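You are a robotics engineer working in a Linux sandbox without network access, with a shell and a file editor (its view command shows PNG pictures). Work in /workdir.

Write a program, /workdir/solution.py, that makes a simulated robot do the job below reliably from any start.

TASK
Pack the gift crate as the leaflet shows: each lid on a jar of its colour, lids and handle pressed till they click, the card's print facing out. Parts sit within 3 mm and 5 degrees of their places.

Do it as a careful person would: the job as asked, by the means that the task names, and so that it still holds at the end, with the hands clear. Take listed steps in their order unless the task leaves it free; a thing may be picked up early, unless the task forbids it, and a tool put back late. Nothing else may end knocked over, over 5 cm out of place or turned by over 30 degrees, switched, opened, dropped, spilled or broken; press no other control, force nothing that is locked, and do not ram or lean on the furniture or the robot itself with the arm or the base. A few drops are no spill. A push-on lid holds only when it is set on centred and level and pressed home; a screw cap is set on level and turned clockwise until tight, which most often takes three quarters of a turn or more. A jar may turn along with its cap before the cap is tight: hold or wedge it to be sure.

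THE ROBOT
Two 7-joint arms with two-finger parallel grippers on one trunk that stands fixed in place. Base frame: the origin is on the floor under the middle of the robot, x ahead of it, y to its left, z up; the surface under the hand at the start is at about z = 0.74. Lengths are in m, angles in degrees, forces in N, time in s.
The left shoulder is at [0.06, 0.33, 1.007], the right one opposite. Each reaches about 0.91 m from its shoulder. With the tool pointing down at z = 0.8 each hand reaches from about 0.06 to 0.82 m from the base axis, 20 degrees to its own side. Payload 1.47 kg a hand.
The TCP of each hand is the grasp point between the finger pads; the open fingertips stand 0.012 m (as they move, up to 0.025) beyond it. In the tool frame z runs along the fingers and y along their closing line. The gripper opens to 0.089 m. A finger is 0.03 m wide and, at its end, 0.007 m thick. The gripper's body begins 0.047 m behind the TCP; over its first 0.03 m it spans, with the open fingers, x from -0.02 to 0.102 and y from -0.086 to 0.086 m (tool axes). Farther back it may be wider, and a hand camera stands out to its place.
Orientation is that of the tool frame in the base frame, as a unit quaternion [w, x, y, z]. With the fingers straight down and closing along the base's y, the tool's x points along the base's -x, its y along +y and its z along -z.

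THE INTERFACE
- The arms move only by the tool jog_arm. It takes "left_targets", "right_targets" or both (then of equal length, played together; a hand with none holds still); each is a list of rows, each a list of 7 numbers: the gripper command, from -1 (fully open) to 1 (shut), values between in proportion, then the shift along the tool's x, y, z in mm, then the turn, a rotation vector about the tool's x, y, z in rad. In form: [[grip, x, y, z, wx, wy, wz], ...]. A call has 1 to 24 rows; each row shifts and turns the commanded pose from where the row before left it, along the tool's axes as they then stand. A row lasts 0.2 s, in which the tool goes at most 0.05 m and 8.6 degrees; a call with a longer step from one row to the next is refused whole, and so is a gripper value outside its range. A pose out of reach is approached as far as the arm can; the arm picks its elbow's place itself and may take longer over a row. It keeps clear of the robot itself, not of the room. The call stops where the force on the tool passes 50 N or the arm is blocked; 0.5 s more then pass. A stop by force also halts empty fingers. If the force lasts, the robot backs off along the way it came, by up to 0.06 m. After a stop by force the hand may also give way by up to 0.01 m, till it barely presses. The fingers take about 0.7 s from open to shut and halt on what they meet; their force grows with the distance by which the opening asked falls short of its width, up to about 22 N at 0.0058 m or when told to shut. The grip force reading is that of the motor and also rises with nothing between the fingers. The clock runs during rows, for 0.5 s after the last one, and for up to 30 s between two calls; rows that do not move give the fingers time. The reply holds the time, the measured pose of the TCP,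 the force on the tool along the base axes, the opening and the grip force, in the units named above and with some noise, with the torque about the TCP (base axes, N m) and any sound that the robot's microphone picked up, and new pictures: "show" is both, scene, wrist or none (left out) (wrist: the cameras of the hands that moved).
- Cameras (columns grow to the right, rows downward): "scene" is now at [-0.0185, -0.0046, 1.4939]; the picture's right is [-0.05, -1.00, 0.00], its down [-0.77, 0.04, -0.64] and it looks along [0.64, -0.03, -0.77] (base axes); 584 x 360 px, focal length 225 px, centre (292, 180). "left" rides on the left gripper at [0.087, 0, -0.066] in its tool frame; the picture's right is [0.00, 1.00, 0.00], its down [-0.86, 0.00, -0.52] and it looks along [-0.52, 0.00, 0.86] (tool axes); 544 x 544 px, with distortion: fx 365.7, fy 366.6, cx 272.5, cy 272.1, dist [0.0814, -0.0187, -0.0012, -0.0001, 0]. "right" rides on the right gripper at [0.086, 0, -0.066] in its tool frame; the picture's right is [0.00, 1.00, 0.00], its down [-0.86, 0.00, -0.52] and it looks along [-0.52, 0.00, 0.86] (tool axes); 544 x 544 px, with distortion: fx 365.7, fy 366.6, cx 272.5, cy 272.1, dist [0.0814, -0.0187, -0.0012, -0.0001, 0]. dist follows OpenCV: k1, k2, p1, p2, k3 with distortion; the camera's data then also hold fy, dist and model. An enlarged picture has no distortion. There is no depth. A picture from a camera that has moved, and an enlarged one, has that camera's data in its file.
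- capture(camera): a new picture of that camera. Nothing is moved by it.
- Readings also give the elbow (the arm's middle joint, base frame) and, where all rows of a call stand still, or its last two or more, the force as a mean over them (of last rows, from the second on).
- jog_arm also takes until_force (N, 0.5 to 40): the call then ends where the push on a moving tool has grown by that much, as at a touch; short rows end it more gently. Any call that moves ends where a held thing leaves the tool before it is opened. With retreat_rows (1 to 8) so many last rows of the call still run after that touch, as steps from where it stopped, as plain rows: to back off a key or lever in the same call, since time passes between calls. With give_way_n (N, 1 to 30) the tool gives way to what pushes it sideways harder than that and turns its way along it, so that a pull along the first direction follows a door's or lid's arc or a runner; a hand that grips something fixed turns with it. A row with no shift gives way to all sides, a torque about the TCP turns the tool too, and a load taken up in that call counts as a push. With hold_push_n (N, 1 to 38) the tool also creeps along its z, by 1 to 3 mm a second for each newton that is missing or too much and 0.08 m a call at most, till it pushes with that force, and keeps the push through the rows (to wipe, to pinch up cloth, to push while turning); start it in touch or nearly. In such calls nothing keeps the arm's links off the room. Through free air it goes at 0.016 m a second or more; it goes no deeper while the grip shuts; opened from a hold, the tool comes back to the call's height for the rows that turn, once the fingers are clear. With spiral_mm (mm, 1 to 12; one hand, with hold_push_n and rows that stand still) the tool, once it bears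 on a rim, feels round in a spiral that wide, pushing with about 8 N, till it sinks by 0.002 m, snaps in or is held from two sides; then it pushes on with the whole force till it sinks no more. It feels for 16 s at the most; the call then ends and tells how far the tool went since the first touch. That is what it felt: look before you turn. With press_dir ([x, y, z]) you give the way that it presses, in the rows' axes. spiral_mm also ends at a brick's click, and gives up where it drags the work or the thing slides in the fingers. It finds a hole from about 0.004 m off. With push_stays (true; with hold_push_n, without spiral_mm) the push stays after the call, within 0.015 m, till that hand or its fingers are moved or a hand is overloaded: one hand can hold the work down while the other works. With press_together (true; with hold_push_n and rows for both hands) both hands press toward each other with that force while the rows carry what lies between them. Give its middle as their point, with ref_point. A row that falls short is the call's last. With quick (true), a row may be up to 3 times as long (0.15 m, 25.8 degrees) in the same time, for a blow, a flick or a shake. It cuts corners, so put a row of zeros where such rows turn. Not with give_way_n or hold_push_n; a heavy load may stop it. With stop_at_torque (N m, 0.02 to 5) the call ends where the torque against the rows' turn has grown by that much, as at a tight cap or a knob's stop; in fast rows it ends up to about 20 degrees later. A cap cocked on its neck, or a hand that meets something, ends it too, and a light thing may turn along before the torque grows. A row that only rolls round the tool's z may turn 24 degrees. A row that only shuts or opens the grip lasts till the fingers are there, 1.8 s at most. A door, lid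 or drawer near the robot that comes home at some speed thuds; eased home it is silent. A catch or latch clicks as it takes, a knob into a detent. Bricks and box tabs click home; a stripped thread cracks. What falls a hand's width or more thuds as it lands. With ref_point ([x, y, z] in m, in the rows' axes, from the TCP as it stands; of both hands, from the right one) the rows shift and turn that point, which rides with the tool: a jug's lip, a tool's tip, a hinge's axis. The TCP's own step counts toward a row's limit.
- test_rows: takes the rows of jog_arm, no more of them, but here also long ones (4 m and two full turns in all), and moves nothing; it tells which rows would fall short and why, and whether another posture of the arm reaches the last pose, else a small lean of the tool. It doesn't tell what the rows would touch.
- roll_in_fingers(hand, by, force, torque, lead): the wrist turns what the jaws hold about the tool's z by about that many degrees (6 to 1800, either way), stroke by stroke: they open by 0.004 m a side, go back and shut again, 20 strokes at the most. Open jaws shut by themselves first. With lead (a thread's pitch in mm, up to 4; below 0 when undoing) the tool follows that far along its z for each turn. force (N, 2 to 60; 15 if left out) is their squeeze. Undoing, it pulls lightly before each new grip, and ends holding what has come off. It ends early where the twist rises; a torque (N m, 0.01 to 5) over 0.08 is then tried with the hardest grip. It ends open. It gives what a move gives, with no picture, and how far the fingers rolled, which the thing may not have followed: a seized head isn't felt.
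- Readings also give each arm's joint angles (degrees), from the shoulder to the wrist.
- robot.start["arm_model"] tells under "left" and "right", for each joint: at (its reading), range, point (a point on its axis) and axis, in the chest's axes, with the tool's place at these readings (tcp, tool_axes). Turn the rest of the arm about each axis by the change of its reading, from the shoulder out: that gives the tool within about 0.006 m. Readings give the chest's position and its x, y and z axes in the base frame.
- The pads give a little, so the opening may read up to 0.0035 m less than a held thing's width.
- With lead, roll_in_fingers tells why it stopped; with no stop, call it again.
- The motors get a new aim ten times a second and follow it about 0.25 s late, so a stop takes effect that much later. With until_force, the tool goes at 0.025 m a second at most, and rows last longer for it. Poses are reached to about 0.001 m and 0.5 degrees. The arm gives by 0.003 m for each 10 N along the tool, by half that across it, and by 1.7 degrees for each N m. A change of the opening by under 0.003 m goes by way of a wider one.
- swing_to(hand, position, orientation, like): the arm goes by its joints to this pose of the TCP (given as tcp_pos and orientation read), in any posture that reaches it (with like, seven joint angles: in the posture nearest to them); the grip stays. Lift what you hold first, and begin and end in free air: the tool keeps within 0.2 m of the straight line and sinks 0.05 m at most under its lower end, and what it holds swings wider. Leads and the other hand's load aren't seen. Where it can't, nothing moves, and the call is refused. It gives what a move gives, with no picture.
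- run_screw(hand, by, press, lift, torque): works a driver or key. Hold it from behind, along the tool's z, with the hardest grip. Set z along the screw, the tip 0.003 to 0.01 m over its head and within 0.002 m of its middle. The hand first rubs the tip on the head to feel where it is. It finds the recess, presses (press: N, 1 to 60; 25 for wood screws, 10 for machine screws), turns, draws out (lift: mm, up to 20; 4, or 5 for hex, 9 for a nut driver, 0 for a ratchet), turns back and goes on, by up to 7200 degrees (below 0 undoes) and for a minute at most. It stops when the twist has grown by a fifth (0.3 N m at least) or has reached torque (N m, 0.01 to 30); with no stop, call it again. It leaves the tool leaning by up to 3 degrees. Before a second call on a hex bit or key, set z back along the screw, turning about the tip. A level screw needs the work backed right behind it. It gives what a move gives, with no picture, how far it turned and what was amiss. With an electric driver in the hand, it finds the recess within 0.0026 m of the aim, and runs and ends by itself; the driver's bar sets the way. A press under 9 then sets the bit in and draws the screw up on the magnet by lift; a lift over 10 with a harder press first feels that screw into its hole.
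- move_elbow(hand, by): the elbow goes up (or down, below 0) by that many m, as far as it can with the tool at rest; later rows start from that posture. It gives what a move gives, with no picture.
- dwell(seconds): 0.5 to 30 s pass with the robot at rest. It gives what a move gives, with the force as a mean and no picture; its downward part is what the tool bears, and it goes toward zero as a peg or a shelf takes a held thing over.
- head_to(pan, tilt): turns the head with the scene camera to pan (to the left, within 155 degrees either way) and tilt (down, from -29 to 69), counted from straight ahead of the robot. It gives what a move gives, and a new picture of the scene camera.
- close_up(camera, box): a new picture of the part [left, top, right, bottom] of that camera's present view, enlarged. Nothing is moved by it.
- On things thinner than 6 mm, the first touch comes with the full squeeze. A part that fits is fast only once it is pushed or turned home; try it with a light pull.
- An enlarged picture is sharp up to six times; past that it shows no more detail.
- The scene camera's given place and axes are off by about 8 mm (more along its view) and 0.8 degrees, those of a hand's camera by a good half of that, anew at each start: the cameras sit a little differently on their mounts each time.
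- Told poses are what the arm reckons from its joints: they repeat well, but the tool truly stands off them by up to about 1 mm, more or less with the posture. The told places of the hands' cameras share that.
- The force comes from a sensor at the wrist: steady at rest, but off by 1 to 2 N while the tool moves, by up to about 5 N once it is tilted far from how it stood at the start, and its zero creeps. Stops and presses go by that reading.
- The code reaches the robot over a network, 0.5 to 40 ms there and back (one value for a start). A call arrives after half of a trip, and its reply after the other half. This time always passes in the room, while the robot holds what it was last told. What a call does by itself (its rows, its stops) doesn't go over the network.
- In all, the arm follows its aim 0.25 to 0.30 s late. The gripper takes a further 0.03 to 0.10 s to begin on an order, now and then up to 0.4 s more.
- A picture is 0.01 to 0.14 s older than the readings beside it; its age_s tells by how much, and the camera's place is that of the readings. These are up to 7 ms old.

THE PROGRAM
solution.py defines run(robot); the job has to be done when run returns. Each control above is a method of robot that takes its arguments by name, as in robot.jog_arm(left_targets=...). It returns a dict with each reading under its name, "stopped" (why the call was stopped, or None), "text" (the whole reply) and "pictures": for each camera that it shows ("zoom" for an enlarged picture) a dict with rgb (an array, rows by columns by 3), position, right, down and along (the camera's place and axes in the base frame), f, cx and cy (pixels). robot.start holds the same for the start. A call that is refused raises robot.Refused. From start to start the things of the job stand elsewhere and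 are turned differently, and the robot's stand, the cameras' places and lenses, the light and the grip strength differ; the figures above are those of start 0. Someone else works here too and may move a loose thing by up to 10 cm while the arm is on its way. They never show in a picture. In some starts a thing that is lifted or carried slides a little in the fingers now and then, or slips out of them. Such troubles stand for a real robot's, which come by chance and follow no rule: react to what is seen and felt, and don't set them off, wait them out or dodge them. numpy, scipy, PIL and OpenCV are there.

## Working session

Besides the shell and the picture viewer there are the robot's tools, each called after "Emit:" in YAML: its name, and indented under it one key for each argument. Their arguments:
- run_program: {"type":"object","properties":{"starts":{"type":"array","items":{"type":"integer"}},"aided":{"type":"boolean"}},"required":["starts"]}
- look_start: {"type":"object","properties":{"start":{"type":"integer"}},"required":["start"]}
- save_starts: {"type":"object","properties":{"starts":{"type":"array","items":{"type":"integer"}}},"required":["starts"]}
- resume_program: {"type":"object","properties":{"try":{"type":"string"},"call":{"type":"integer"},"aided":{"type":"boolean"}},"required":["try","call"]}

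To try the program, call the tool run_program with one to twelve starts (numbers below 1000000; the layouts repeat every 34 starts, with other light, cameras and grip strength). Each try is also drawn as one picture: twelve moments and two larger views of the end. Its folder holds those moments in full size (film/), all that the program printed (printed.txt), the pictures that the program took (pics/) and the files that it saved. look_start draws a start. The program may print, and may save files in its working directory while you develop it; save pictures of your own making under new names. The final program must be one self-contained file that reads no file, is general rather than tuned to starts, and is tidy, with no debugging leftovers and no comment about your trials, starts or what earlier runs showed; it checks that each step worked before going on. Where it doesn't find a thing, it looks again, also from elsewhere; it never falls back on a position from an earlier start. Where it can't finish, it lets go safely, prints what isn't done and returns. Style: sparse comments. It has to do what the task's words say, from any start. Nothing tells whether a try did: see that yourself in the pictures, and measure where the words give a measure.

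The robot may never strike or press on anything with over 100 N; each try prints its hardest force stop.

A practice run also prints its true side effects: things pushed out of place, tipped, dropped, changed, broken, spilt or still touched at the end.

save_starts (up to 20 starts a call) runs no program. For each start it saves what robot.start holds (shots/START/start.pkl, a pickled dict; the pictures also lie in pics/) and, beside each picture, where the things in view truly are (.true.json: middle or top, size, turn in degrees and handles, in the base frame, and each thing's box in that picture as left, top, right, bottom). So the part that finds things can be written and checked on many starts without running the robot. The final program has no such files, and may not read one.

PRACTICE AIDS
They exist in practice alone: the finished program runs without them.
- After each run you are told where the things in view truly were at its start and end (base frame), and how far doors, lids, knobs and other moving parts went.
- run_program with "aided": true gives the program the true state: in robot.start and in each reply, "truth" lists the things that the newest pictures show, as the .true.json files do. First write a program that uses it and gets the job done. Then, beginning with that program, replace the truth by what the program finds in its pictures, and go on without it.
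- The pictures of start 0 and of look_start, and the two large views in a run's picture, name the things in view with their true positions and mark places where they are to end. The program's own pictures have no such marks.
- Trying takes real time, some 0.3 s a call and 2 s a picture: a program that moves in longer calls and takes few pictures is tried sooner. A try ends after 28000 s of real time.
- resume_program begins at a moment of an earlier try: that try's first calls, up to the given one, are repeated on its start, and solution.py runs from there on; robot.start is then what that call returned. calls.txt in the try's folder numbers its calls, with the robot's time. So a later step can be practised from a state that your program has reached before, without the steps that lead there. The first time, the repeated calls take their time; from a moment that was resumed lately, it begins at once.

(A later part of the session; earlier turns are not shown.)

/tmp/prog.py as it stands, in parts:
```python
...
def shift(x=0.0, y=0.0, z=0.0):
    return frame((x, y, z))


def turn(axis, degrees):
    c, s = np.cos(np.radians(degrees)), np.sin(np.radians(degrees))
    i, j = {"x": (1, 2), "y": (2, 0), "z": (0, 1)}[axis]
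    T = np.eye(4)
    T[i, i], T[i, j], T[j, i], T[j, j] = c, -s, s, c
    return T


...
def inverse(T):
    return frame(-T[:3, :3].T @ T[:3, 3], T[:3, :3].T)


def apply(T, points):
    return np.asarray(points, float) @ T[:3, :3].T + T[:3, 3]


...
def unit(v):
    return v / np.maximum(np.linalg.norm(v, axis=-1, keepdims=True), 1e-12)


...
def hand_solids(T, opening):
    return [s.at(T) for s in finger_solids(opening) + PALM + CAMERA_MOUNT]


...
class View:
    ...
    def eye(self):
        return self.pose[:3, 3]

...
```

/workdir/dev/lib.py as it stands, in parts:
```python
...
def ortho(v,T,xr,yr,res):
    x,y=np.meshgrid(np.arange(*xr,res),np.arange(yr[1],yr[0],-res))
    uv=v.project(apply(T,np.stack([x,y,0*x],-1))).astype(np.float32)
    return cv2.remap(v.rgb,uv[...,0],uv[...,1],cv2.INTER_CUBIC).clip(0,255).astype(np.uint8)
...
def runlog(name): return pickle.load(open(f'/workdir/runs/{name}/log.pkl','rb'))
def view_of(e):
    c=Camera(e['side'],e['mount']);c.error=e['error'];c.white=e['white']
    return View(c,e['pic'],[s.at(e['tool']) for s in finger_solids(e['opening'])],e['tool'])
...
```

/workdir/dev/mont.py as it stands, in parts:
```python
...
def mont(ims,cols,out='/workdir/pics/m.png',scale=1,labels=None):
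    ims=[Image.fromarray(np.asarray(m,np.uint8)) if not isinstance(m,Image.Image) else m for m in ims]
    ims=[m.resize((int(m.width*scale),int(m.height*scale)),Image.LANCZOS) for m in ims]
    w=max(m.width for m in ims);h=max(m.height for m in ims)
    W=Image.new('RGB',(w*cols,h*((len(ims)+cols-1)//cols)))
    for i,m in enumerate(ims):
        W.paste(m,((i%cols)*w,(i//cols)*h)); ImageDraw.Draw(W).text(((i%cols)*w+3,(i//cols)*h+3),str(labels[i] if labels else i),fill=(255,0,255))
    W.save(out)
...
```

```bash
cd /workdir/dev; sed -n 331,610p p9_task.py
```

```text
        part, arm.load = arm.load, None
        arm.open_to(arm.grip.release)
        arm.lift(0.045)
        part.pose = pose
        self.bench.parts.append(part)
        self.rise(arm)
        return part

    def line_up(self, arm, goal, measure):
        """Brings the load over its goal and looks; returns the tool's pose with the load at the goal."""
        T = None
        for _ in range(5):
            before, T = T, putting(arm, arm.load.shape, goal(), arm.grip, self.bench.solids(), 0.003 * (T is None))[1]
            if T is None:
                raise Trouble(f"the {arm.load} cannot be brought to its place")
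            if before is not None and np.less(apart(before, T), (0.008, 10)).all():
                return T
            self.travel(arm, T)
            measure(self.look(arm))
        raise Trouble(f"the {arm.load} could not be lined up")

    def put_down(self, arm, pose):
        T = self.line_up(arm, lambda: pose, self.bench.update)
        arm.move_over(T)
        if arm.lower(shift(z=0.008) @ T):
            raise Trouble("something is in the way on the table")
        arm.lower(shift(z=-0.006) @ T, LIGHT_TOUCH, 0.001)
        self.let_go(arm, self.bench.ground(arm.load_pose))

    def lay_down(self, arm):
        T = plan_laying(arm, self.bench.solids())
        self.travel(arm, T)
        arm.move_over(T)
        if not arm.lower(shift(z=0.02) @ T):
            arm.lower(shift(z=-0.02) @ T, LIGHT_TOUCH, 0.0015)
        self.let_go(arm, arm.load_pose)

    def hand_over(self, giver, pose, grip):
        taker, part = self.other(giver), giver.load

        def aside(arm, T):
            return shift(y=0.13 * arm.sign, z=0.04) @ T

        self.park()
        giver.swing(aside(giver, pose @ giver.grip.pose))
        giver.settle(pose @ giver.grip.pose)
        self.look(giver)
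        T = giver.load_pose @ grip.pose
        taker.open_to(grip.approach)
        taker.swing(aside(taker, T @ shift(z=-0.05)))
        try:
            taker.settle(T @ shift(z=-0.045))
            if taker.move(T, step=0.004, until_force=TOUCH):
                raise Trouble(f"the fingers met the {part}")
            taker.settle(T)
            if not self.take(part, Pick(taker, grip, T)):
                raise Trouble(f"the other hand did not get hold of the {part}")
            giver.load = None
            giver.open_to(giver.grip.approach)
        finally:
            for arm in sorted(self.arms, key=lambda arm: bool(arm.load)):
                if not arm.load:
                    arm.move(arm.aim @ shift(z=-0.045), step=0.01)
                arm.move(aside(arm, arm.aim))
                arm.swing(arm.rest)

    def push_home(self, arm, way, T):
        """Lowers the load to the tool's pose T and presses; returns whether it went home."""
        mouth, *lead_in = threading(arm, T) if arm.load.shape is CARD else [shift(z=way.entry + 0.004) @ T]
        arm.heard = ""
        arm.move_over(mouth)
        if arm.lower(mouth):
            return False
        arm.settle(mouth, 0.0004)
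        if arm.feel_along(lead_in):
            note("miss", arm.load, (arm.pose - T)[:3, 3] * 1000)
            return False
        stages = (way.entry - 0.003, 0.0005), (0.004, 0.002), (-0.0045, 0.0007)
        touched = any(arm.lower(shift(z=height) @ T, way.touch, step) for height, step in stages)
        high = arm.pose[2, 3] - T[2, 3]
        if "snap" not in arm.heard and not (high < way.caught and (touched or high > -0.0035)):
            note("miss", arm.load, high * 1000, touched)
            return False
        for force in way.press:
            arm.lower(shift(z=-0.008) @ T, force, 0.001)
            note("press", arm.load, high * 1000, (arm.pose[2, 3] - T[2, 3]) * 1000, force, arm.heard)
            if "snap" in arm.heard:
                return True
        return not way.clicks and arm.pose[2, 3] - T[2, 3] < 0.012

    def seat(self, arm, place):
        """Sets the load on its place; after a miss it looks again and aims a little aside."""
        def measure(view):
            self.measure_crate([view])
            if place.under:
                self.measure_packed(place.under, [view])

        for misses, offset in enumerate(FEELERS):
            if misses % 4 == 1 or not (misses or place.shape.side):
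                self.show_load(arm)
            T = self.line_up(arm, lambda: self.goal(place), measure)
            if self.push_home(arm, HANDLING[place.shape], frame(self.goal(place)[:3, :3] @ [*offset, 0] / 1000) @ T):
                place.part = self.let_go(arm, self.goal(place))
                self.settle_in(place, place.part.pose)
                return
            self.rise(arm)
        if can_stop_over(place.shape, arm.grip):
            self.put_down(arm, plan_stopover(self.arms, arm, self.goal(place), self.bench.solids()))
        raise Trouble(f"the {place} would not go home")

    def press_down(self, arm, place):
        """Presses on a divider's top edge with the shut fingers, and so feels whether it is all the way in."""
        part = place.part
        arm.open_to(0)
        tips = apply(frame(rotation=arm.aim[:3, :3]), hand_points(0))
        tip = tips[tips[:, 2] < tips[:, 2].min() + 0.001].mean(0)
        T = frame(apply(part.pose, (0, 0.003, 0.040)) - tip, arm.aim[:3, :3])
        arm.move_over(T)
        arm.lower(shift(z=0.008) @ T, 8)
        for force in (8, 18):
            arm.lower(shift(z=-0.004) @ T, force, 0.001)
            high = arm.pose[2, 3] - T[2, 3]
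            if high < 0.0018:
                break
        note("pressed", part, high * 1000)
        self.rise(arm)
        if high > 0.0025:
            part.pose, part.place, place.part = shift(z=high) @ part.pose, None, None
            raise Trouble(f"the {part} stands too high")

    def straighten(self, place):
        """Shifts a jar, by its lid if it has one, to the middle of its cell."""
        bench, part = self.bench, place.part
        pick = plan_pick(self.arms, part, part.pose, bench.solids(part))[1]
        if not pick:
            return
        arm, hold, offset = pick.arm, frame(-part.pose[:3, 3]) @ pick.pose, self.offset(place)
        self.travel(arm, pick.pose)
        self.reach_down(part, pick, HANDLING[part.shape].rise_out + 0.005)
        self.measure_packed(place, [self.look(arm, wide=False)])
        self.reach_down(part, replace(pick, pose=frame(part.pose[:3, 3]) @ hold))
        T = frame(-offset) @ arm.pose
        arm.open_to(0)
        arm.lift(0.003)
        arm.settle(shift(z=0.003) @ T, 0.0004)
        arm.lower(shift(z=-0.003) @ T, LIGHT_TOUCH, 0.0007)
        arm.open_to(pick.grip.release)
        arm.lift(0.045)
        self.settle_in(place, bench.crate.pose @ place.pose)

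    def offset(self, place):
        return (place.part.pose - self.bench.crate.pose @ place.pose)[:3, 3] * [1, 1, 0]

    def inspect(self, places):
        """Looks at the crate from three sides and measures the parts in these places."""
        middle = apply(self.bench.crate.pose, (0, 0, 0.06))
        views = [self.look_at(self.nearest_arm(middle), middle, roll, 0.27) for roll in (-110, 0, 110)]
        self.measure_crate(views)
        for place in places:
            if not self.measure_packed(place, views):
                raise Lost(place.part, "is not in its place")
        note("inspect", *[(p.part.place - p.pose)[:2, 3] * 1000 for p in places])

    def set_right(self, shapes, limit):
        """Checks the packed parts of these shapes, and centres jars that are off by more than the limit."""
        places = [p for p in self.places if p.part and p.shape in shapes]
        for _ in range(3):
            self.inspect(places)
            crooked = [p for p in places if p.shape.side and np.linalg.norm(self.offset(p)) > limit]
            for place in crooked:
                self.straighten(place)
            if not crooked:
                return

    def choose(self, places):
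        """The part to take next, with its goal and the way to take it: a fallen one first, then one for a far place."""
        bench = self.bench
        pairs = [(self.goal(place), [p for p in bench.loose(place.shape) if p.colour == place.colour])
                 for place in self.far_first(places)]
        for goal, parts in [(goal, [p for p in parts if p.astray]) for goal, parts in pairs] + pairs:
            plans = [(*plan_pick(self.arms, part, goal, bench.solids(part)), part) for part in parts]
            _, pick, part = min(plans, key=lambda plan: plan[0], default=(0, None, None))
            if pick:
                return part, goal, pick
        for goal, part in ((goal, part) for goal, parts in pairs for part in parts):
            for other in sorted(bench.loose(JAR, LID, HANDLE), key=lambda p: gap(p, part))[1:5]:
                if plan_pick(self.arms, part, goal, bench.solids(part, other))[1]:
                    aim = self.goal_of(other)
                    if pick := plan_pick(self.arms, other, aim, bench.solids(other))[1]:
                        return other, aim, pick
        for part in (part for _, parts in pairs for part in parts if part.astray):
            self.drag(part)
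        raise Trouble(f"no {places[0].shape.name} is in sight and in reach")

    def far_first(self, places):
        return sorted(places, key=lambda p: -np.linalg.norm(self.bench.crate.pose[:2] @ p.pose[:, 3] - self.arms[0].shoulder[:2]))

    def places_for(self, part):
        return self.far_first([p for p in vacant(self.places) if str(p) == str(part)])

    def goal_of(self, part):
        return self.bench.crate.pose @ self.places_for(part)[0].pose

    def advance(self, step):
        """Moves one part: to its place, to the other hand, to a handier spot, or out of another's way."""
        arm = next((arm for arm in self.arms if arm.load), None) or self.fetch(*self.choose(vacant(step)))
        part, grip, other, solids = arm.load, arm.grip, self.other(arm), self.bench.solids()
        for place in self.places_for(part):
            if place in step and not grip.rough and putting(arm, part.shape, self.goal(place), grip, solids, 0.003)[1] is not None:
                self.seat(arm, place)
                if part.shape in (LONG, SHORT):
                    self.press_down(arm, place)
                return
        goal = self.goal_of(part)
        if can_stop_over(part.shape, grip) or part.shape is not step[0].shape and slant(grip.pose) < 70:
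            self.put_down(arm, plan_stopover(self.arms, arm, goal, solids))
        elif plan := not grip.rough and handover(arm, other, part.shape, grip, endings_of(other, part.shape, goal, solids))[1]:
            self.hand_over(arm, *plan)
        else:
            self.lay_down(arm)
            raise Lost(part, "had to be laid down")

    def forget(self, part):
        self.lost.append(part)
        self.bench.parts = [p for p in self.bench.parts if p is not part]
        for place in self.places:
            if place.part is part:
                place.part = None

    def keep_trying(self, action, done=lambda: True):
        """Repeats an action, with a fresh look after each trouble, until it has done its work."""
        troubled, lost = False, None
        for _ in range(TRIES):
            try:
                if troubled:
                    self.look_again(lost)
                troubled = False
                action()
                if done():
                    return
            except (Trouble, self.robot.Refused) as trouble:
                print(f"Trying again: {trouble}.")
                troubled, lost = True, getattr(trouble, "part", None)
                if lost:
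                    self.forget(lost)
        raise Trouble("too many tries")

    def work(self):
        self.get_ready()
        for _ in range(2 * len(self.places)):
            step = next((step for step in self.steps if vacant(step)), None)
            if not step:
                return
            left = len(vacant(step))
            self.keep_trying(lambda: self.advance(step), lambda: len(vacant(step)) < left)
            if not vacant(step) and step[0].shape in CHECKS:
                self.keep_trying(lambda: self.set_right(*CHECKS[step[0].shape]))

    def clear_hands(self):
        """Puts down what a hand still holds and parks both arms."""
        for arm in self.arms:
            if arm.load:
                self.lay_down(arm)
        self.park()


def run(robot):
    packer = Packer(robot)
    for action in (packer.work, packer.clear_hands):
        try:
            action()
        except (Trouble, robot.Refused) as trouble:
            print(f"Stopped: {trouble}.")
    left = vacant(packer.places)
    print("Not packed: " + ", ".join(map(str, left)) + "." if left else "The crate is packed.")
```

```bash
cd /workdir/dev; cp -r /workdir/dev /tmp/dev_bak6; time python mock.py 0 2>&1 | tail -20; cat t24.py; cat t27.py; cat lib.py; cat dbg.py
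```

```text
  show: clearance 0.074 [  0.48 128.61] [ 0.44 30.4 ]
  show: clearance 0.074 [  0.48 128.61] [ 0.41 33.01]
  show: clearance 0.074 [  0.48 128.61] [ 0.45 29.53]
  show: clearance 0.074 [  0.48 128.61] [ 0.47 31.18]
  show: clearance 0.074 [  0.48 128.61] [ 0.42 33.46]
0 calls 444 29
# replay hunts of flat parts and plan their rescue: args: glob, kinds, part k of n
from mock import *
import re
def cases(pat,kinds):
    for d in sorted(glob.glob(f'/workdir/runs/{pat}/notes.txt')):
        n=d.split('/')[-2]
        for l in open(d):
            m=re.match(r'\[\d+\|(\d+)\] hunt (.*?) ([\d.]+) \[(.*)\] ([\d.]+)',l)
            if m and any(k in m[2] for k in kinds): yield n,int(m[1]),m[2],float(m[3]),np.array(m[4].split(),float)/1000,float(m[5])
def setup(n,i,name,mid,redo=False,_c={}):
    if n not in _c: _c.clear();_c[n]=runlog(n)
    L=_c[n];e=L[i-1];B=bench_of(e);B.furniture=B.furniture[:2];B.trays=[Part(s,p.pose) for s,p in zip(TRAYS,B.trays)]
    col=name.split()[0] if name.split()[0] in COLOURS else '';sh=SH[name.split()[-1] if col else name];f=f'/tmp/hh_{n}_{i}.pkl'
    if redo or not os.path.exists(f): pickle.dump(Hunt(Part(sh,frame(mid-sh.middle),col),[view_of(x) for x in L[i-3:i]],B.things).result(),open(f,'wb'))
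    T,share=pickle.load(open(f,'rb'));part=Part(sh,T,col);B.add_found(part)
    pk=Packer(Mock());pk.robot.pk=pk;pk.bench=B;B.arms=pk.arms
    for a in pk.arms:a.camera.mount=frame((.087,0,-.066),np.array([[0,1,0],[-.855,0,-.519],[-.519,0,.855]]).T)
    for p in B.packed:
        min((q for q in pk.places if str(q)==str(p)),key=lambda q:np.linalg.norm((q.pose-p.place)[:3,3])).part=p
    return pk,part,share,e
if __name__=='__main__':
  k,N=map(int,sys.argv[3:5])
  for j,(n,i,name,sh0,mid,tilt) in enumerate(cases(sys.argv[1],sys.argv[2].split(','))):
    if j%N!=k: continue
    pk,part,share,e=setup(n,i,name,mid,'redo' in sys.argv);B=pk.bench;T=part.pose
    t=[t for t in e['truth'] if name.split()[-1] in t['name'].split()];t=min(t,key=lambda t:np.linalg.norm(t['centre']-part.middle),default=None)
    s=f"{n}:{i} {name} {sh0:.2f}>{share:.2f} {(part.middle*1000).round()} tilt {np.degrees(np.arccos(T[2,2])):.0f} hd {heading(T):.0f}"+(f" err {np.linalg.norm(t['centre']-part.middle)*1000:.0f}/{t['tilt']}" if t else '')
    if share>.6 and part.astray:
        t0=time.time();c,pick=plan_pick(pk.arms,part,pk.goal_of(part),B.solids(part))
        s+=f' | cost {c:.0f} '+(f"{pick.arm.side} slant {slant(pick.pose):.0f} grip {slant(pick.grip.pose):.0f} w{pick.grip.width*1000:.0f} sl{pick.grip.slack*1000:.0f} lean {apart(part.pose@pick.grip.pose,pick.pose)[1]:.0f} {'ROUGH' if pick.grip.rough else ''}" if pick else 'NONE')+f' {time.time()-t0:.0f}s'
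    print(s,flush=True)
from t24 import *
for n in sorted(glob.glob('/workdir/runs/02[1-4]_*')):
    n=n.split('/')[-1];L=runlog(n)
    for i,e in enumerate(L):
        if e['other'] and e['other'][0]=='card':
            v=view_of(e);_,tool,g,op=e['other'];v.body+=hand_solids(tool,op);T=tool@inverse(g)
            print(n,i,unit(apply(inverse(T),v.eye)).round(2),lettering(T,v).round(2),[round(right_way_round(CARD,T@f,[v],())) for f in CARD.flips])
# dev: load the program's parts into one namespace
import glob,sys,os,time,pickle
_src=''.join(open(f).read() for f in sorted(glob.glob('/workdir/dev/p[0-9]_*.py')))
open('/tmp/prog.py','w').write(_src)
def note(*a): pass
exec(compile(_src,'/tmp/prog.py','exec'))
from ds import *
from mont import mont
np.set_printoptions(suppress=True,linewidth=200,precision=4)
def tool_of(e):
    st=e['state'];w,x,y,z=st[e['h']+'_orientation'];return frame(st[e['h']+'_tcp_pos'],Rotation.from_quat([x,y,z,w]).as_matrix())
def views_of(L):
    cams={'scene':Camera('scene'),'right':Camera('right',inverse(tool_of(L[5]))@told_pose(L[5]['pic'])),'left':Camera('left',inverse(tool_of(L[11]))@told_pose(L[11]['pic']))};V=[]
    for e in L:
        body=[] if e['h']=='scene' else [s.at(tool_of(e)) for s in finger_solids(e['state'][e['h']+'_width'])]
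        V.append(View(cams[e['h']],e['pic'],body,None if e['h']=='scene' else tool_of(e)))
    return cams,V
def truth_of(L):
    out=[];
    for e in L[:1]:
        for t in e['truth']:
            c=t['centre'];T=frame((c[0],c[1],t['foot_top_z'][0]))@turn('z',t['yaw'])
            if t['name']=='gift crate':T=T@shift(0,.0036,0)
            out.append((t['name'],T))
    return out
def ortho(v,T,xr,yr,res):
    x,y=np.meshgrid(np.arange(*xr,res),np.arange(yr[1],yr[0],-res))
    uv=v.project(apply(T,np.stack([x,y,0*x],-1))).astype(np.float32)
    return cv2.remap(v.rgb,uv[...,0],uv[...,1],cv2.INTER_CUBIC).clip(0,255).astype(np.uint8)
def draw(v,pts,col=(255,0,255),im=None,k=1):
    if im is None: im=cv2.resize(v.rgb.astype(np.uint8),None,fx=k,fy=k,interpolation=cv2.INTER_CUBIC)
    if len(pts):
        for u in (v.project(pts)+.5)*k-.5: cv2.circle(im,tuple(int(round(a*16)) for a in u),10,col,-1,cv2.LINE_AA,4)
    return im
def calibrated(s,L=None):
    L=L or one(s);cams,V=views_of(L);c=pickle.load(open('/workdir/dev/cal.pkl','rb'))[s]
    for n in cams: cams[n].error=c.get(n,np.zeros(6))
    return L,cams,V,c['crate']
def grid_on(im,xr,yr,res,step=.01):
    im=im.astype(np.uint8).copy();g=im.copy()
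    for u in np.arange(np.ceil(xr[0]/step-1e-6),xr[1]/step)*step:
        x=int(round((u-xr[0])/res));cv2.line(g,(x,0),(x,im.shape[0]),(0,255,255),1)
        for a in(im,g):cv2.putText(a,f'{u*1000:.0f}',(x+2,im.shape[0]-4),0,.35,(0,0,255))
    for v in np.arange(np.ceil(yr[0]/step-1e-6),yr[1]/step)*step:
        y=int(round((yr[1]-v)/res));cv2.line(g,(0,y),(im.shape[1],y),(0,255,255),1)
        for a in(im,g):cv2.putText(a,f'{v*1000:.0f}',(2,y-2),0,.35,(0,0,255))
    return cv2.addWeighted(im,.75,g,.25,0)

def true_parts(L):
    P=[]
    for n,T in truth_of(L):
        sh={'gift crate':CRATE,'long divider':LONG,'short divider':SHORT,'gift card':CARD}.get(n) or (JAR if 'jar' in n else LID)
        if sh is SHORT:T=T@turn('z',-90)
        P.append(Part(sh,T,{'chilli':'red','celery':'green','cheese':'yellow'}.get(n.split()[0],n.split()[0]) if sh in(JAR,LID) else ''))
    card=[p for p in P if p.shape is CARD][0];t2=card.pose@inverse(CLIPS[1][1][1]);t1=P[1].pose@inverse(CLIPS[0][0][1])
    return P+[Part(HANDLE,t2@CLIPS[1][0][1]),Part(TRAY,t1),Part(TRAY,t2),Part(LEAFLET,shift(round(t2[0,3]/.05-.2)*.05+.01+.177,round((t2[1,3]+.04)/.05)*.05-.04+.28,TABLE))]
def ground_of(P):
    def ground(T):
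        T=T.copy();T[2,3]=TABLE+TRAY_FLOOR*any((np.abs(apply(inverse(p.pose),T[:3,3])[:2])<(.14,.125)).all() for p in P if p.shape is TRAY);return T
    return ground
SH={s.name:s for s in(CRATE,TRAY,LEAFLET,WALL,LONG,SHORT,CARD,HANDLE,JAR,LID)}
def runlog(name): return pickle.load(open(f'/workdir/runs/{name}/log.pkl','rb'))
def view_of(e):
    c=Camera(e['side'],e['mount']);c.error=e['error'];c.white=e['white']
    return View(c,e['pic'],[s.at(e['tool']) for s in finger_solids(e['opening'])],e['tool'])
def bench_of(e):
    B=Bench([]);B.crate=Part(CRATE,e['crate'])
    for n,c,T,pl in e['parts']:
        p=Part(SH[n],T,c,place=pl);(B.trays if n=='tray' else B.furniture if n in('leaflet','wall') else B.parts).append(p)
    return B
def overlay(e,k=1,load=True):
    v=view_of(e);B=bench_of(e);im=None;own=SH[e['load'][0]].at(e['tool']@e['grasp']) if e['load'] else []
    for p in [B.crate]+B.parts:
        im=draw(v,apply(p.pose,p.shape.outline(p.pose,v,B.screens(p)+own)[0]),(255,0,255),im,k)
    if e['load'] and load:
        T=e['tool']@e['grasp'];im=draw(v,apply(T,SH[e['load'][0]].outline(T,v)[0]),(0,255,255),im,k)
    return im
def show(items,cols=3,k=1):
    ims=[];lab=[];cache={}
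    for n,i in items:
        L=cache.setdefault(n,None) or runlog(n);cache[n]=L;ims.append(overlay(L[i],k));lab.append(f"{n} {i} {L[i]['tag']}")
    mont(ims,cols,labels=lab)
def true_pose(e,p):
    t=min((t for t in e['truth'] if p.shape.name.split()[-1] in t['name'].split()),key=lambda t:np.linalg.norm(np.array(t['centre'][:2])-p.pose[:2,3]))
    return shift(*t['centre'][:2],p.pose[2,3])
def crop(v,T,half=90,k=3,lines=None,z=.045):
    c=v.project(apply(T,[[0,0,z]]))[0].round().astype(int).clip(0,v.size-1);im=draw(v,apply(T,lines) if lines is not None else [],k=k)
    im=np.pad(im,((half*k,)*2,(half*k,)*2,(0,0)));return im[c[1]*k:(c[1]+2*half)*k,c[0]*k:(c[0]+2*half)*k]
class FR:
    start={'arm_model':{'left':{'point':[[.06,.33,0]]},'right':{'point':[[.06,-.33,0]]}}}
def fake_arms():
    rd={'chest position':[0,0,1.007],'left_orientation':[0,0,1,0],'right_orientation':[0,0,1,0],'left_tcp_pos':[.4,.2,1],'right_tcp_pos':[.4,-.2,1],'left_width':.088,'right_width':.088}
    return [Arm(FR,s,rd) for s in('left','right')]


# ---- dev only
import pickle, time, traceback
_LOG=[];_calls=[0]
class _Spy:
    def __init__(s,r): s._r=r;s.start=r.start;s.Refused=r.Refused;s.last=None
    def __getattr__(s,n):
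        f=getattr(s._r,n)
        def g(**k):
            r=f(**k);_calls[0]+=1;s.last=r;_TRACE.append((_calls[0],n,k,{a:b for a,b in r.items() if a not in('pictures','truth')}))
            if 'left the tool' in str(r.get('stopped')):
                h='left' if 'left hand' in r['stopped'] else 'right';print('  SLIP',r['t'],'taken at',_taken[0],'now',r[h+'_tcp_pos'],'in',[f.name for f in traceback.extract_stack()[-6:-2]])
            elif (r.get('stopped') and 'changed by as much' not in r['stopped']) or r.get('heard','snap')!='snap': print(f'    {n} t={r["t"]}',str(r.get('stopped'))[:110],r.get('heard',''))
            return r
        return g
_print=print
_NOTES=[];_TRACE=[]
def note(tag,*a):
    t=f'[{_calls[0]}|{len(_LOG)}] {tag} '+' '.join(str(np.round(x,2 if isinstance(x,float) and abs(x)<=1 else 1)) if isinstance(x,(float,np.ndarray)) else str(x) for x in a);_NOTES.append(t)
    if {'TRUE':lambda:np.abs(a[1]).max()>6,'confirm':lambda:a[1]<.62 or np.abs(a[2]).max()>6,'take':lambda:abs(a[1])>1,'crate':lambda:a[0]<.65,'packed':lambda:a[1]<.55,'pressed':lambda:a[1]>1,'press':lambda:a[3]>12 or a[1]>3,'inspect':lambda:np.abs(a).max()>1.6,
        'load':lambda:a[1]<.65 or np.abs(a[2]).max()>3 or a[3]>2}.get(tag,lambda:True)(): _print(t)
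_taken=[0];_take=Packer.take
def _take2(self,part,pick):
    r=_take(self,part,pick);_taken[0]=(pick.arm.readings['t'],pick.arm.readings[pick.arm.side+'_tcp_pos']);return r
Packer.take=_take2
_again=Scout.look_again
def _again2(self,lost):
    try: _again(self,lost)
    finally:
        tr=self.robot.last.get('truth') or []
        m=[(s.name,c) for s,c in self.bench.missing()];o=[(t["name"],t["centre"],t["tilt"]) for t in tr if t["tilt"]>5]
        if m or o: print("  missing",m,o)
Scout.look_again=_again2
for _n in ('hand_over','put_down','straighten'):
    def _w(self,*a,_f=getattr(Packer,_n),_n=_n): print(_n,a[0].load if _n!='straighten' else a[0]);return _f(self,*a)
    setattr(Packer,_n,_w)
def print(*a): _print(f'[{_calls[0]}|{len(_LOG)}]',*a)
_look=Scout.look
def _look2(self,arm,wide=True):
    v=_look(self,arm,wide);r=self.robot.last
    _LOG.append(dict(call=_calls[0],tag=traceback.extract_stack()[-2].name+('' if wide else '_close'),side=arm.side,pic=r['pictures'][arm.side],tool=arm.pose,opening=arm.opening,mount=arm.camera.mount,error=arm.camera.error.copy(),white=arm.camera.white,
        load=arm.load and (arm.load.shape.name,arm.load.colour),grasp=arm.grip and inverse(arm.grip.pose),other=(lambda o:o.load and (o.load.shape.name,o.pose,o.grip.pose,o.opening))(self.other(arm)),truth=r.get('truth'),joints=arm.readings[arm.side+'_joint angles'],crate=self.bench.crate.pose,parts=[(p.shape.name,p.colour,p.pose,p.place) for p in self.bench.parts+self.bench.trays+self.bench.furniture]))
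    if arm.load and r.get('truth'):
        T=arm.load_pose;sh=arm.load.shape;c=apply(T,[0,0,{JAR:.0425,LID:.006,CARD:.028}.get(sh,.02)])
        for t in r['truth']:
            d=(np.array(t['centre'])-c)@arm.pose[:3,:3]*1000
            if sh.name.split()[-1] in t['name'].split() and 3.5<np.linalg.norm(d)<40: note('TRUE',arm.load,d,t['tilt'])
    return v
Scout.look=_look2
def _final(spy):
    r=spy.capture(camera='scene');tr=r.get('truth')
    if not tr: return
    c=[t for t in tr if 'crate' in t['name']][0];C=frame((*c['centre'][:2],TABLE))@turn('z',c['yaw'])@shift(0,.0036,0);out=[];worst=0
    goals={'long':[(0,0,27)],'short':[(32,0,27),(-32,0,27)],'chilli':[(-64,32,49.5),(-64,-32,49.5)],'celery':[(0,32,49.5),(0,-32,49.5)],'cheese':[(64,32,49.5),(64,-32,49.5)],
      'red':[(-64,32,89),(-64,-32,89)],'green':[(0,32,89),(0,-32,89)],'yellow':[(64,32,89),(64,-32,89)],'card':[(0,-71.1,40)]}
    for t in tr:
        g=[goals[w] for w in t['name'].split() if w in goals]
        if g:
            d=min((apply(inverse(C),t['centre'])*1000-x for x in g[0]),key=np.linalg.norm);worst=max(worst,np.linalg.norm(d))
            if np.linalg.norm(d)>2.4 or t['tilt']>2: out.append(f"{t['name']} {d.round(0)} tilt {t['tilt']}")
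    print('FINAL',len(tr),f'worst {worst:.1f}',out if len(out)<5 else f'{len(out)} out')
_run=run
def run(robot):
    t=time.process_time()
    spy=_Spy(robot)
    try: _run(spy)
    except Exception: print(traceback.format_exc()[-500:])
    try: _final(spy)
    except Exception: print(traceback.format_exc()[-300:])
    print(f'calls {_calls[0]} cpu {time.process_time()-t:.0f}')
    pickle.dump(_LOG,open('log.pkl','wb'));pickle.dump(_TRACE,open('trace.pkl','wb'));open('notes.txt','w').write('\n'.join(_NOTES))
real	0m29.203s
user	0m29.294s
sys	0m0.060s
```

```bash
cd /workdir/dev; cat drop2.py drop3.py drop4.py t25.py t26.py; ls /workdir/runs; cat ed.py
```

```text
# ---- dev only: forced drops during the whole job
DROPS={'long divider':1,'short divider':1,'jar':2,'lid':2,'handle':1,'card':1}
_fetch=Packer.fetch;_seen=[];_rng=[]
def _fetch2(self,part,goal,pick):
    if not _rng: _rng.append(np.random.default_rng(int(abs(self.robot.start['left_tcp_pos'][0])*1e5)+SEED))
    rng=_rng[0];fresh=not part.astray and not (_seen and _seen[-1]==str(part))
    arm=_fetch(self,part,goal,pick);shape=part.shape
    if fresh and DROPS[shape.name] and rng.random()<(.45 if shape.side else .7):
        DROPS[shape.name]-=1;_seen.append(str(part))
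        T=shift(*rng.uniform(-.02,.02,2))@arm.aim
        if shape.side: T=shift(z=.01)@T@turn('y',rng.choice([-1,1])*rng.uniform(20,50))
        else: T=T@turn('x',rng.uniform(-8,8))
        arm.move(arm.drawn_in(T));at=arm.load_pose;arm.load=None;arm.open_to(arm.grip.approach);self.robot.dwell(seconds=2);arm.open_to(0);part.pose=at
        print('DROP',part,at[:3,3].round(3));raise Lost(part,'was dropped')
    _seen.append('');return arm
Packer.fetch=_fetch2
_kt=Packer.keep_trying
SEED=0


# ---- dev only: short job (long divider, one jar, its lid, card) with forced drops
DROPS={'long divider':1,'short divider':0,'jar':0,'lid':1,'handle':0,'card':1}
_fetch=Packer.fetch;_rng=[]
def _fetch2(self,part,goal,pick):
    if not _rng: _rng.append(np.random.default_rng(int(abs(self.robot.start['left_tcp_pos'][0])*1e5)+SEED))
    rng=_rng[0]
    arm=_fetch(self,part,goal,pick);shape=part.shape
    if DROPS[shape.name]:
        DROPS[shape.name]-=1;rng.random()
        if shape is LID:
            spot=min(itertools.islice(free_spots(arm,self.bench.crate.pose,self.bench.solids()),3),key=lambda s:s[0])[1]
            T=tool_pose(spot[:3,3]+[0,0,.2],heading(arm.aim@DOWN));self.travel(arm,T)
            best=min((tool_pose(spot[:3,3]+[0,0,.17],y,t) for y in range(0,360,15) for t in (-115,115)),key=lambda T:strain(arm,T)+10*(clearance(apply(T,arm.points),self.bench.solids())<.02)+10*(apply(T,arm.points)[:,2].min()<TABLE+.03))
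            arm.swing(shift(z=.1)@best);arm.move(best)
        else:
            T=shift(*rng.uniform(-.02,.02,2))@arm.aim@turn('x',rng.uniform(-8,8))
            arm.move(arm.drawn_in(T))
        at=arm.load_pose;arm.load=None;arm.open_to(arm.grip.approach);self.robot.dwell(seconds=2);arm.open_to(0);part.pose=at
        if shape is LID: arm.move(shift(z=.1)@arm.aim);arm.swing(arm.rest)
        print('DROP',part,at[:3,3].round(3));raise Lost(part,'was dropped')
    return arm
Packer.fetch=_fetch2
_ls=leaflet_steps
def leaflet_steps():
    s=_ls();return [s[0],s[2][2:3],s[3][2:3],s[5]]
def _work(self):
    self.get_ready()
    for step in self.steps:
        try: self.keep_trying(lambda: self.advance(step), lambda: not vacant(step))
        except Trouble as t: print('FAILED',step[0],t);self.clear_hands()
Packer.work=_work
SEED=0


# ---- dev only: a lid laid upside down, and the card laid flat
_fetch=Packer.fetch;_todo={'lid','card'}
def _fetch2(self,part,goal,pick):
    if part.shape is CARD and part.astray and self.robot.start['left_tcp_pos'][0]*1e4%2>=1:
        for g in HANDLING[CARD].rescue: g.gentle=False
        print('HARD')
    arm=_fetch(self,part,goal,pick);shape=part.shape
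    if part.astray or shape is CARD: print('force',arm.readings[arm.side+'_finger_force'],arm.opening)
    if shape.name in _todo:
        _todo.remove(shape.name)
        if shape is LID:
            arm.grip=arm.grip.at(UPSIDE_DOWN);self.hand_over(arm,goal);arm=self.other(arm)
            self.put_down(arm,min(itertools.islice(free_spots(arm,self.bench.crate.pose,self.bench.solids()),3),key=lambda s:s[0])[1])
        else:
            spot=min(itertools.islice(free_spots(arm,self.bench.crate.pose,self.bench.solids()),3),key=lambda s:s[0])[1]
            T=spot@shift(z=.006)@turn('x',25)@arm.grip.pose;self.travel(arm,T);arm.move(T)
            part.pose=arm.load_pose;arm.load=None;arm.open_to(.06);arm.lift(.08)
        print('DROP',part);raise Lost(part,'was dropped')
    return arm
Packer.fetch=_fetch2
_ls=leaflet_steps
def leaflet_steps():
    s=_ls();return [s[2][2:3],s[3][2:3],s[5]]
def _work(self):
    self.get_ready()
    for step in self.steps:
        try: self.keep_trying(lambda: self.advance(step), lambda: not vacant(step))
        except Trouble as t: print('FAILED',step[0],t);self.clear_hands()
Packer.work=_work
# why is there no plan
from t24 import *
import collections
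for a in sys.argv[1:]:
    n,i=a.split(':');c=[c for c in cases(n,['']) if c[1]==int(i)][0];pk,part,share,e=setup(n,c[1],c[2],c[4]);B=pk.bench;way=HANDLING[part.shape]
    solids=above(B.solids(part),part);arm=pk.nearest_arm(part.middle);why=collections.Counter();best=[]
    print(a,part,'foot',round(part.foot,4),'last',min(min(endings_of(x,part.shape,pk.goal_of(part),B.solids(part)).values()) for x in pk.arms))
    for g in way.grips+way.rescue:
        pivot=frame(apply(g.pose,(0,0,fingertip(g.width)-.006)));pts=hand_points(g.approach,g.width)
        for spin in way.spins:
            for lean in g.leans:
                T=part.pose@turn('z',spin)@pivot@turn('x',lean)@inverse(pivot)@g.pose
                if slant(T)>55: continue
                low=(apply(T,pts)[:,2].min()-part.foot)*1000
                if low<-.5: why['low']+=1;continue
                if strain(arm,T,way.rise_out)==np.inf: why['reach']+=1;best.append((-1-arm.posture(T)[0],slant(T),g.width,low,arm.posture(T)));continue
                r=clearance(apply(T,pts),solids);why['room']+=1;best.append((r,slant(T),g.width,low,g.slack,lean,min(solids,key=lambda s:s.distance(apply(T,pts)).min()).half*1000))
    print(why)
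    for b in sorted(best,key=lambda b:-b[0])[:3]: print('  ',*[np.round(x,4) for x in b])
from t24 import *
ims=[]
for n,i in (('023_start71',28),('023_start71',52),('022_start74',118)):
    c=[c for c in cases(n,['']) if c[1]==i][0];pk,part,share,e=setup(n,c[1],c[2],c[4]);L=runlog(n)
    for x in L[i-3:i]:
        v=view_of(x);ims.append(crop(v,part.pose@frame(CARD.middle),75,3,CARD.outline(part.pose,v)[0]-CARD.middle,0))
    v=view_of(L[i-2]);T=part.pose@shift(0,-.0015,.028)@turn('x',90)
    ims.append(grid_on(ortho(v,T,(-.045,.045),(-.045,.045),.0002),(-.045,.045),(-.045,.045),.0002))
mont(ims,4)
002_start1
003_start1
004_start11
005_start11
006_start11
007_start18
008_start18
009_start11
010_start11
011_start14
012_start0
012_start1
012_start2
012_start3
012_start4
012_start5
012_start6
012_start7
012_start8
012_start9
013_start44
013_start45
013_start46
013_start47
013_start49
013_start50
013_start51
013_start52
013_start53
014_start11
015_start0
015_start11
015_start3
016_start11
016_start3
017_start0
017_start1
017_start11
017_start12
017_start4
017_start7
018_start11
019_start0
019_start1
019_start10
019_start11
019_start12
019_start14
019_start16
019_start4
020_start2
020_start3
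020_start5
020_start6
021_start13
021_start15
021_start17
021_start36
021_start37
021_start39
021_start40
021_start41
021_start42
021_start43
022_start70
022_start71
022_start74
022_start75
022_start76
022_start81
023_start70
023_start71
023_start74
023_start75
024_start6
024_start8
def sub(f,a,b):
    s=open(f).read();assert s.count(a)==1,(f,s.count(a),a[:60]);open(f,'w').write(s.replace(a,b))
def span_(f,a,z,b):
    s=open(f).read();assert s.count(a)==1,(f,s.count(a),a);i=s.index(a);j=s.index(z,i+len(a)) if z else len(s);open(f,'w').write(s[:i]+b+s[j:])
```

```bash
cd /workdir/dev; cat > t28.py <<'E'
from t24 import *
ims=[];lab=[]
for n in sorted(glob.glob('/workdir/runs/02[1-4]_*')):
    n=n.split('/')[-1];L=runlog(n)
    for i,e in enumerate(L):
        if e['other'] and e['other'][0]=='card':
            v=view_of(e);_,tool,g,op=e['other'];v.body+=hand_solids(tool,op);T=tool@inverse(g)
            f=unit(apply(inverse(T),v.eye))[1]
            U=T@shift(0,0,.028)@(turn('z',180) if f>0 else np.eye(4))@turn('x',90)
            ims.append(ortho(v,U,(-.048,.048),(-.036,.036),.0003));lab.append(f'{n[2:]}:{i} {f:.2f}')
mont(ims,5,labels=lab)
E
python t28.py; cat mont.py
```

```text
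import sys,pickle,numpy as np
from PIL import Image, ImageDraw
def mont(ims,cols,out='/workdir/pics/m.png',scale=1,labels=None):
    ims=[Image.fromarray(np.asarray(m,np.uint8)) if not isinstance(m,Image.Image) else m for m in ims]
    ims=[m.resize((int(m.width*scale),int(m.height*scale)),Image.LANCZOS) for m in ims]
    w=max(m.width for m in ims);h=max(m.height for m in ims)
    W=Image.new('RGB',(w*cols,h*((len(ims)+cols-1)//cols)))
    for i,m in enumerate(ims):
        W.paste(m,((i%cols)*w,(i//cols)*h)); ImageDraw.Draw(W).text(((i%cols)*w+3,(i//cols)*h+3),str(labels[i] if labels else i),fill=(255,0,255))
    W.save(out)
if __name__=='__main__':
    L=pickle.load(open(sys.argv[1]+'/log.pkl','rb'))
    idx=[int(a) for a in sys.argv[3:]] or range(len(L))
    mont([L[i]['pic']['rgb'] for i in idx],int(sys.argv[2]),labels=list(idx))
```

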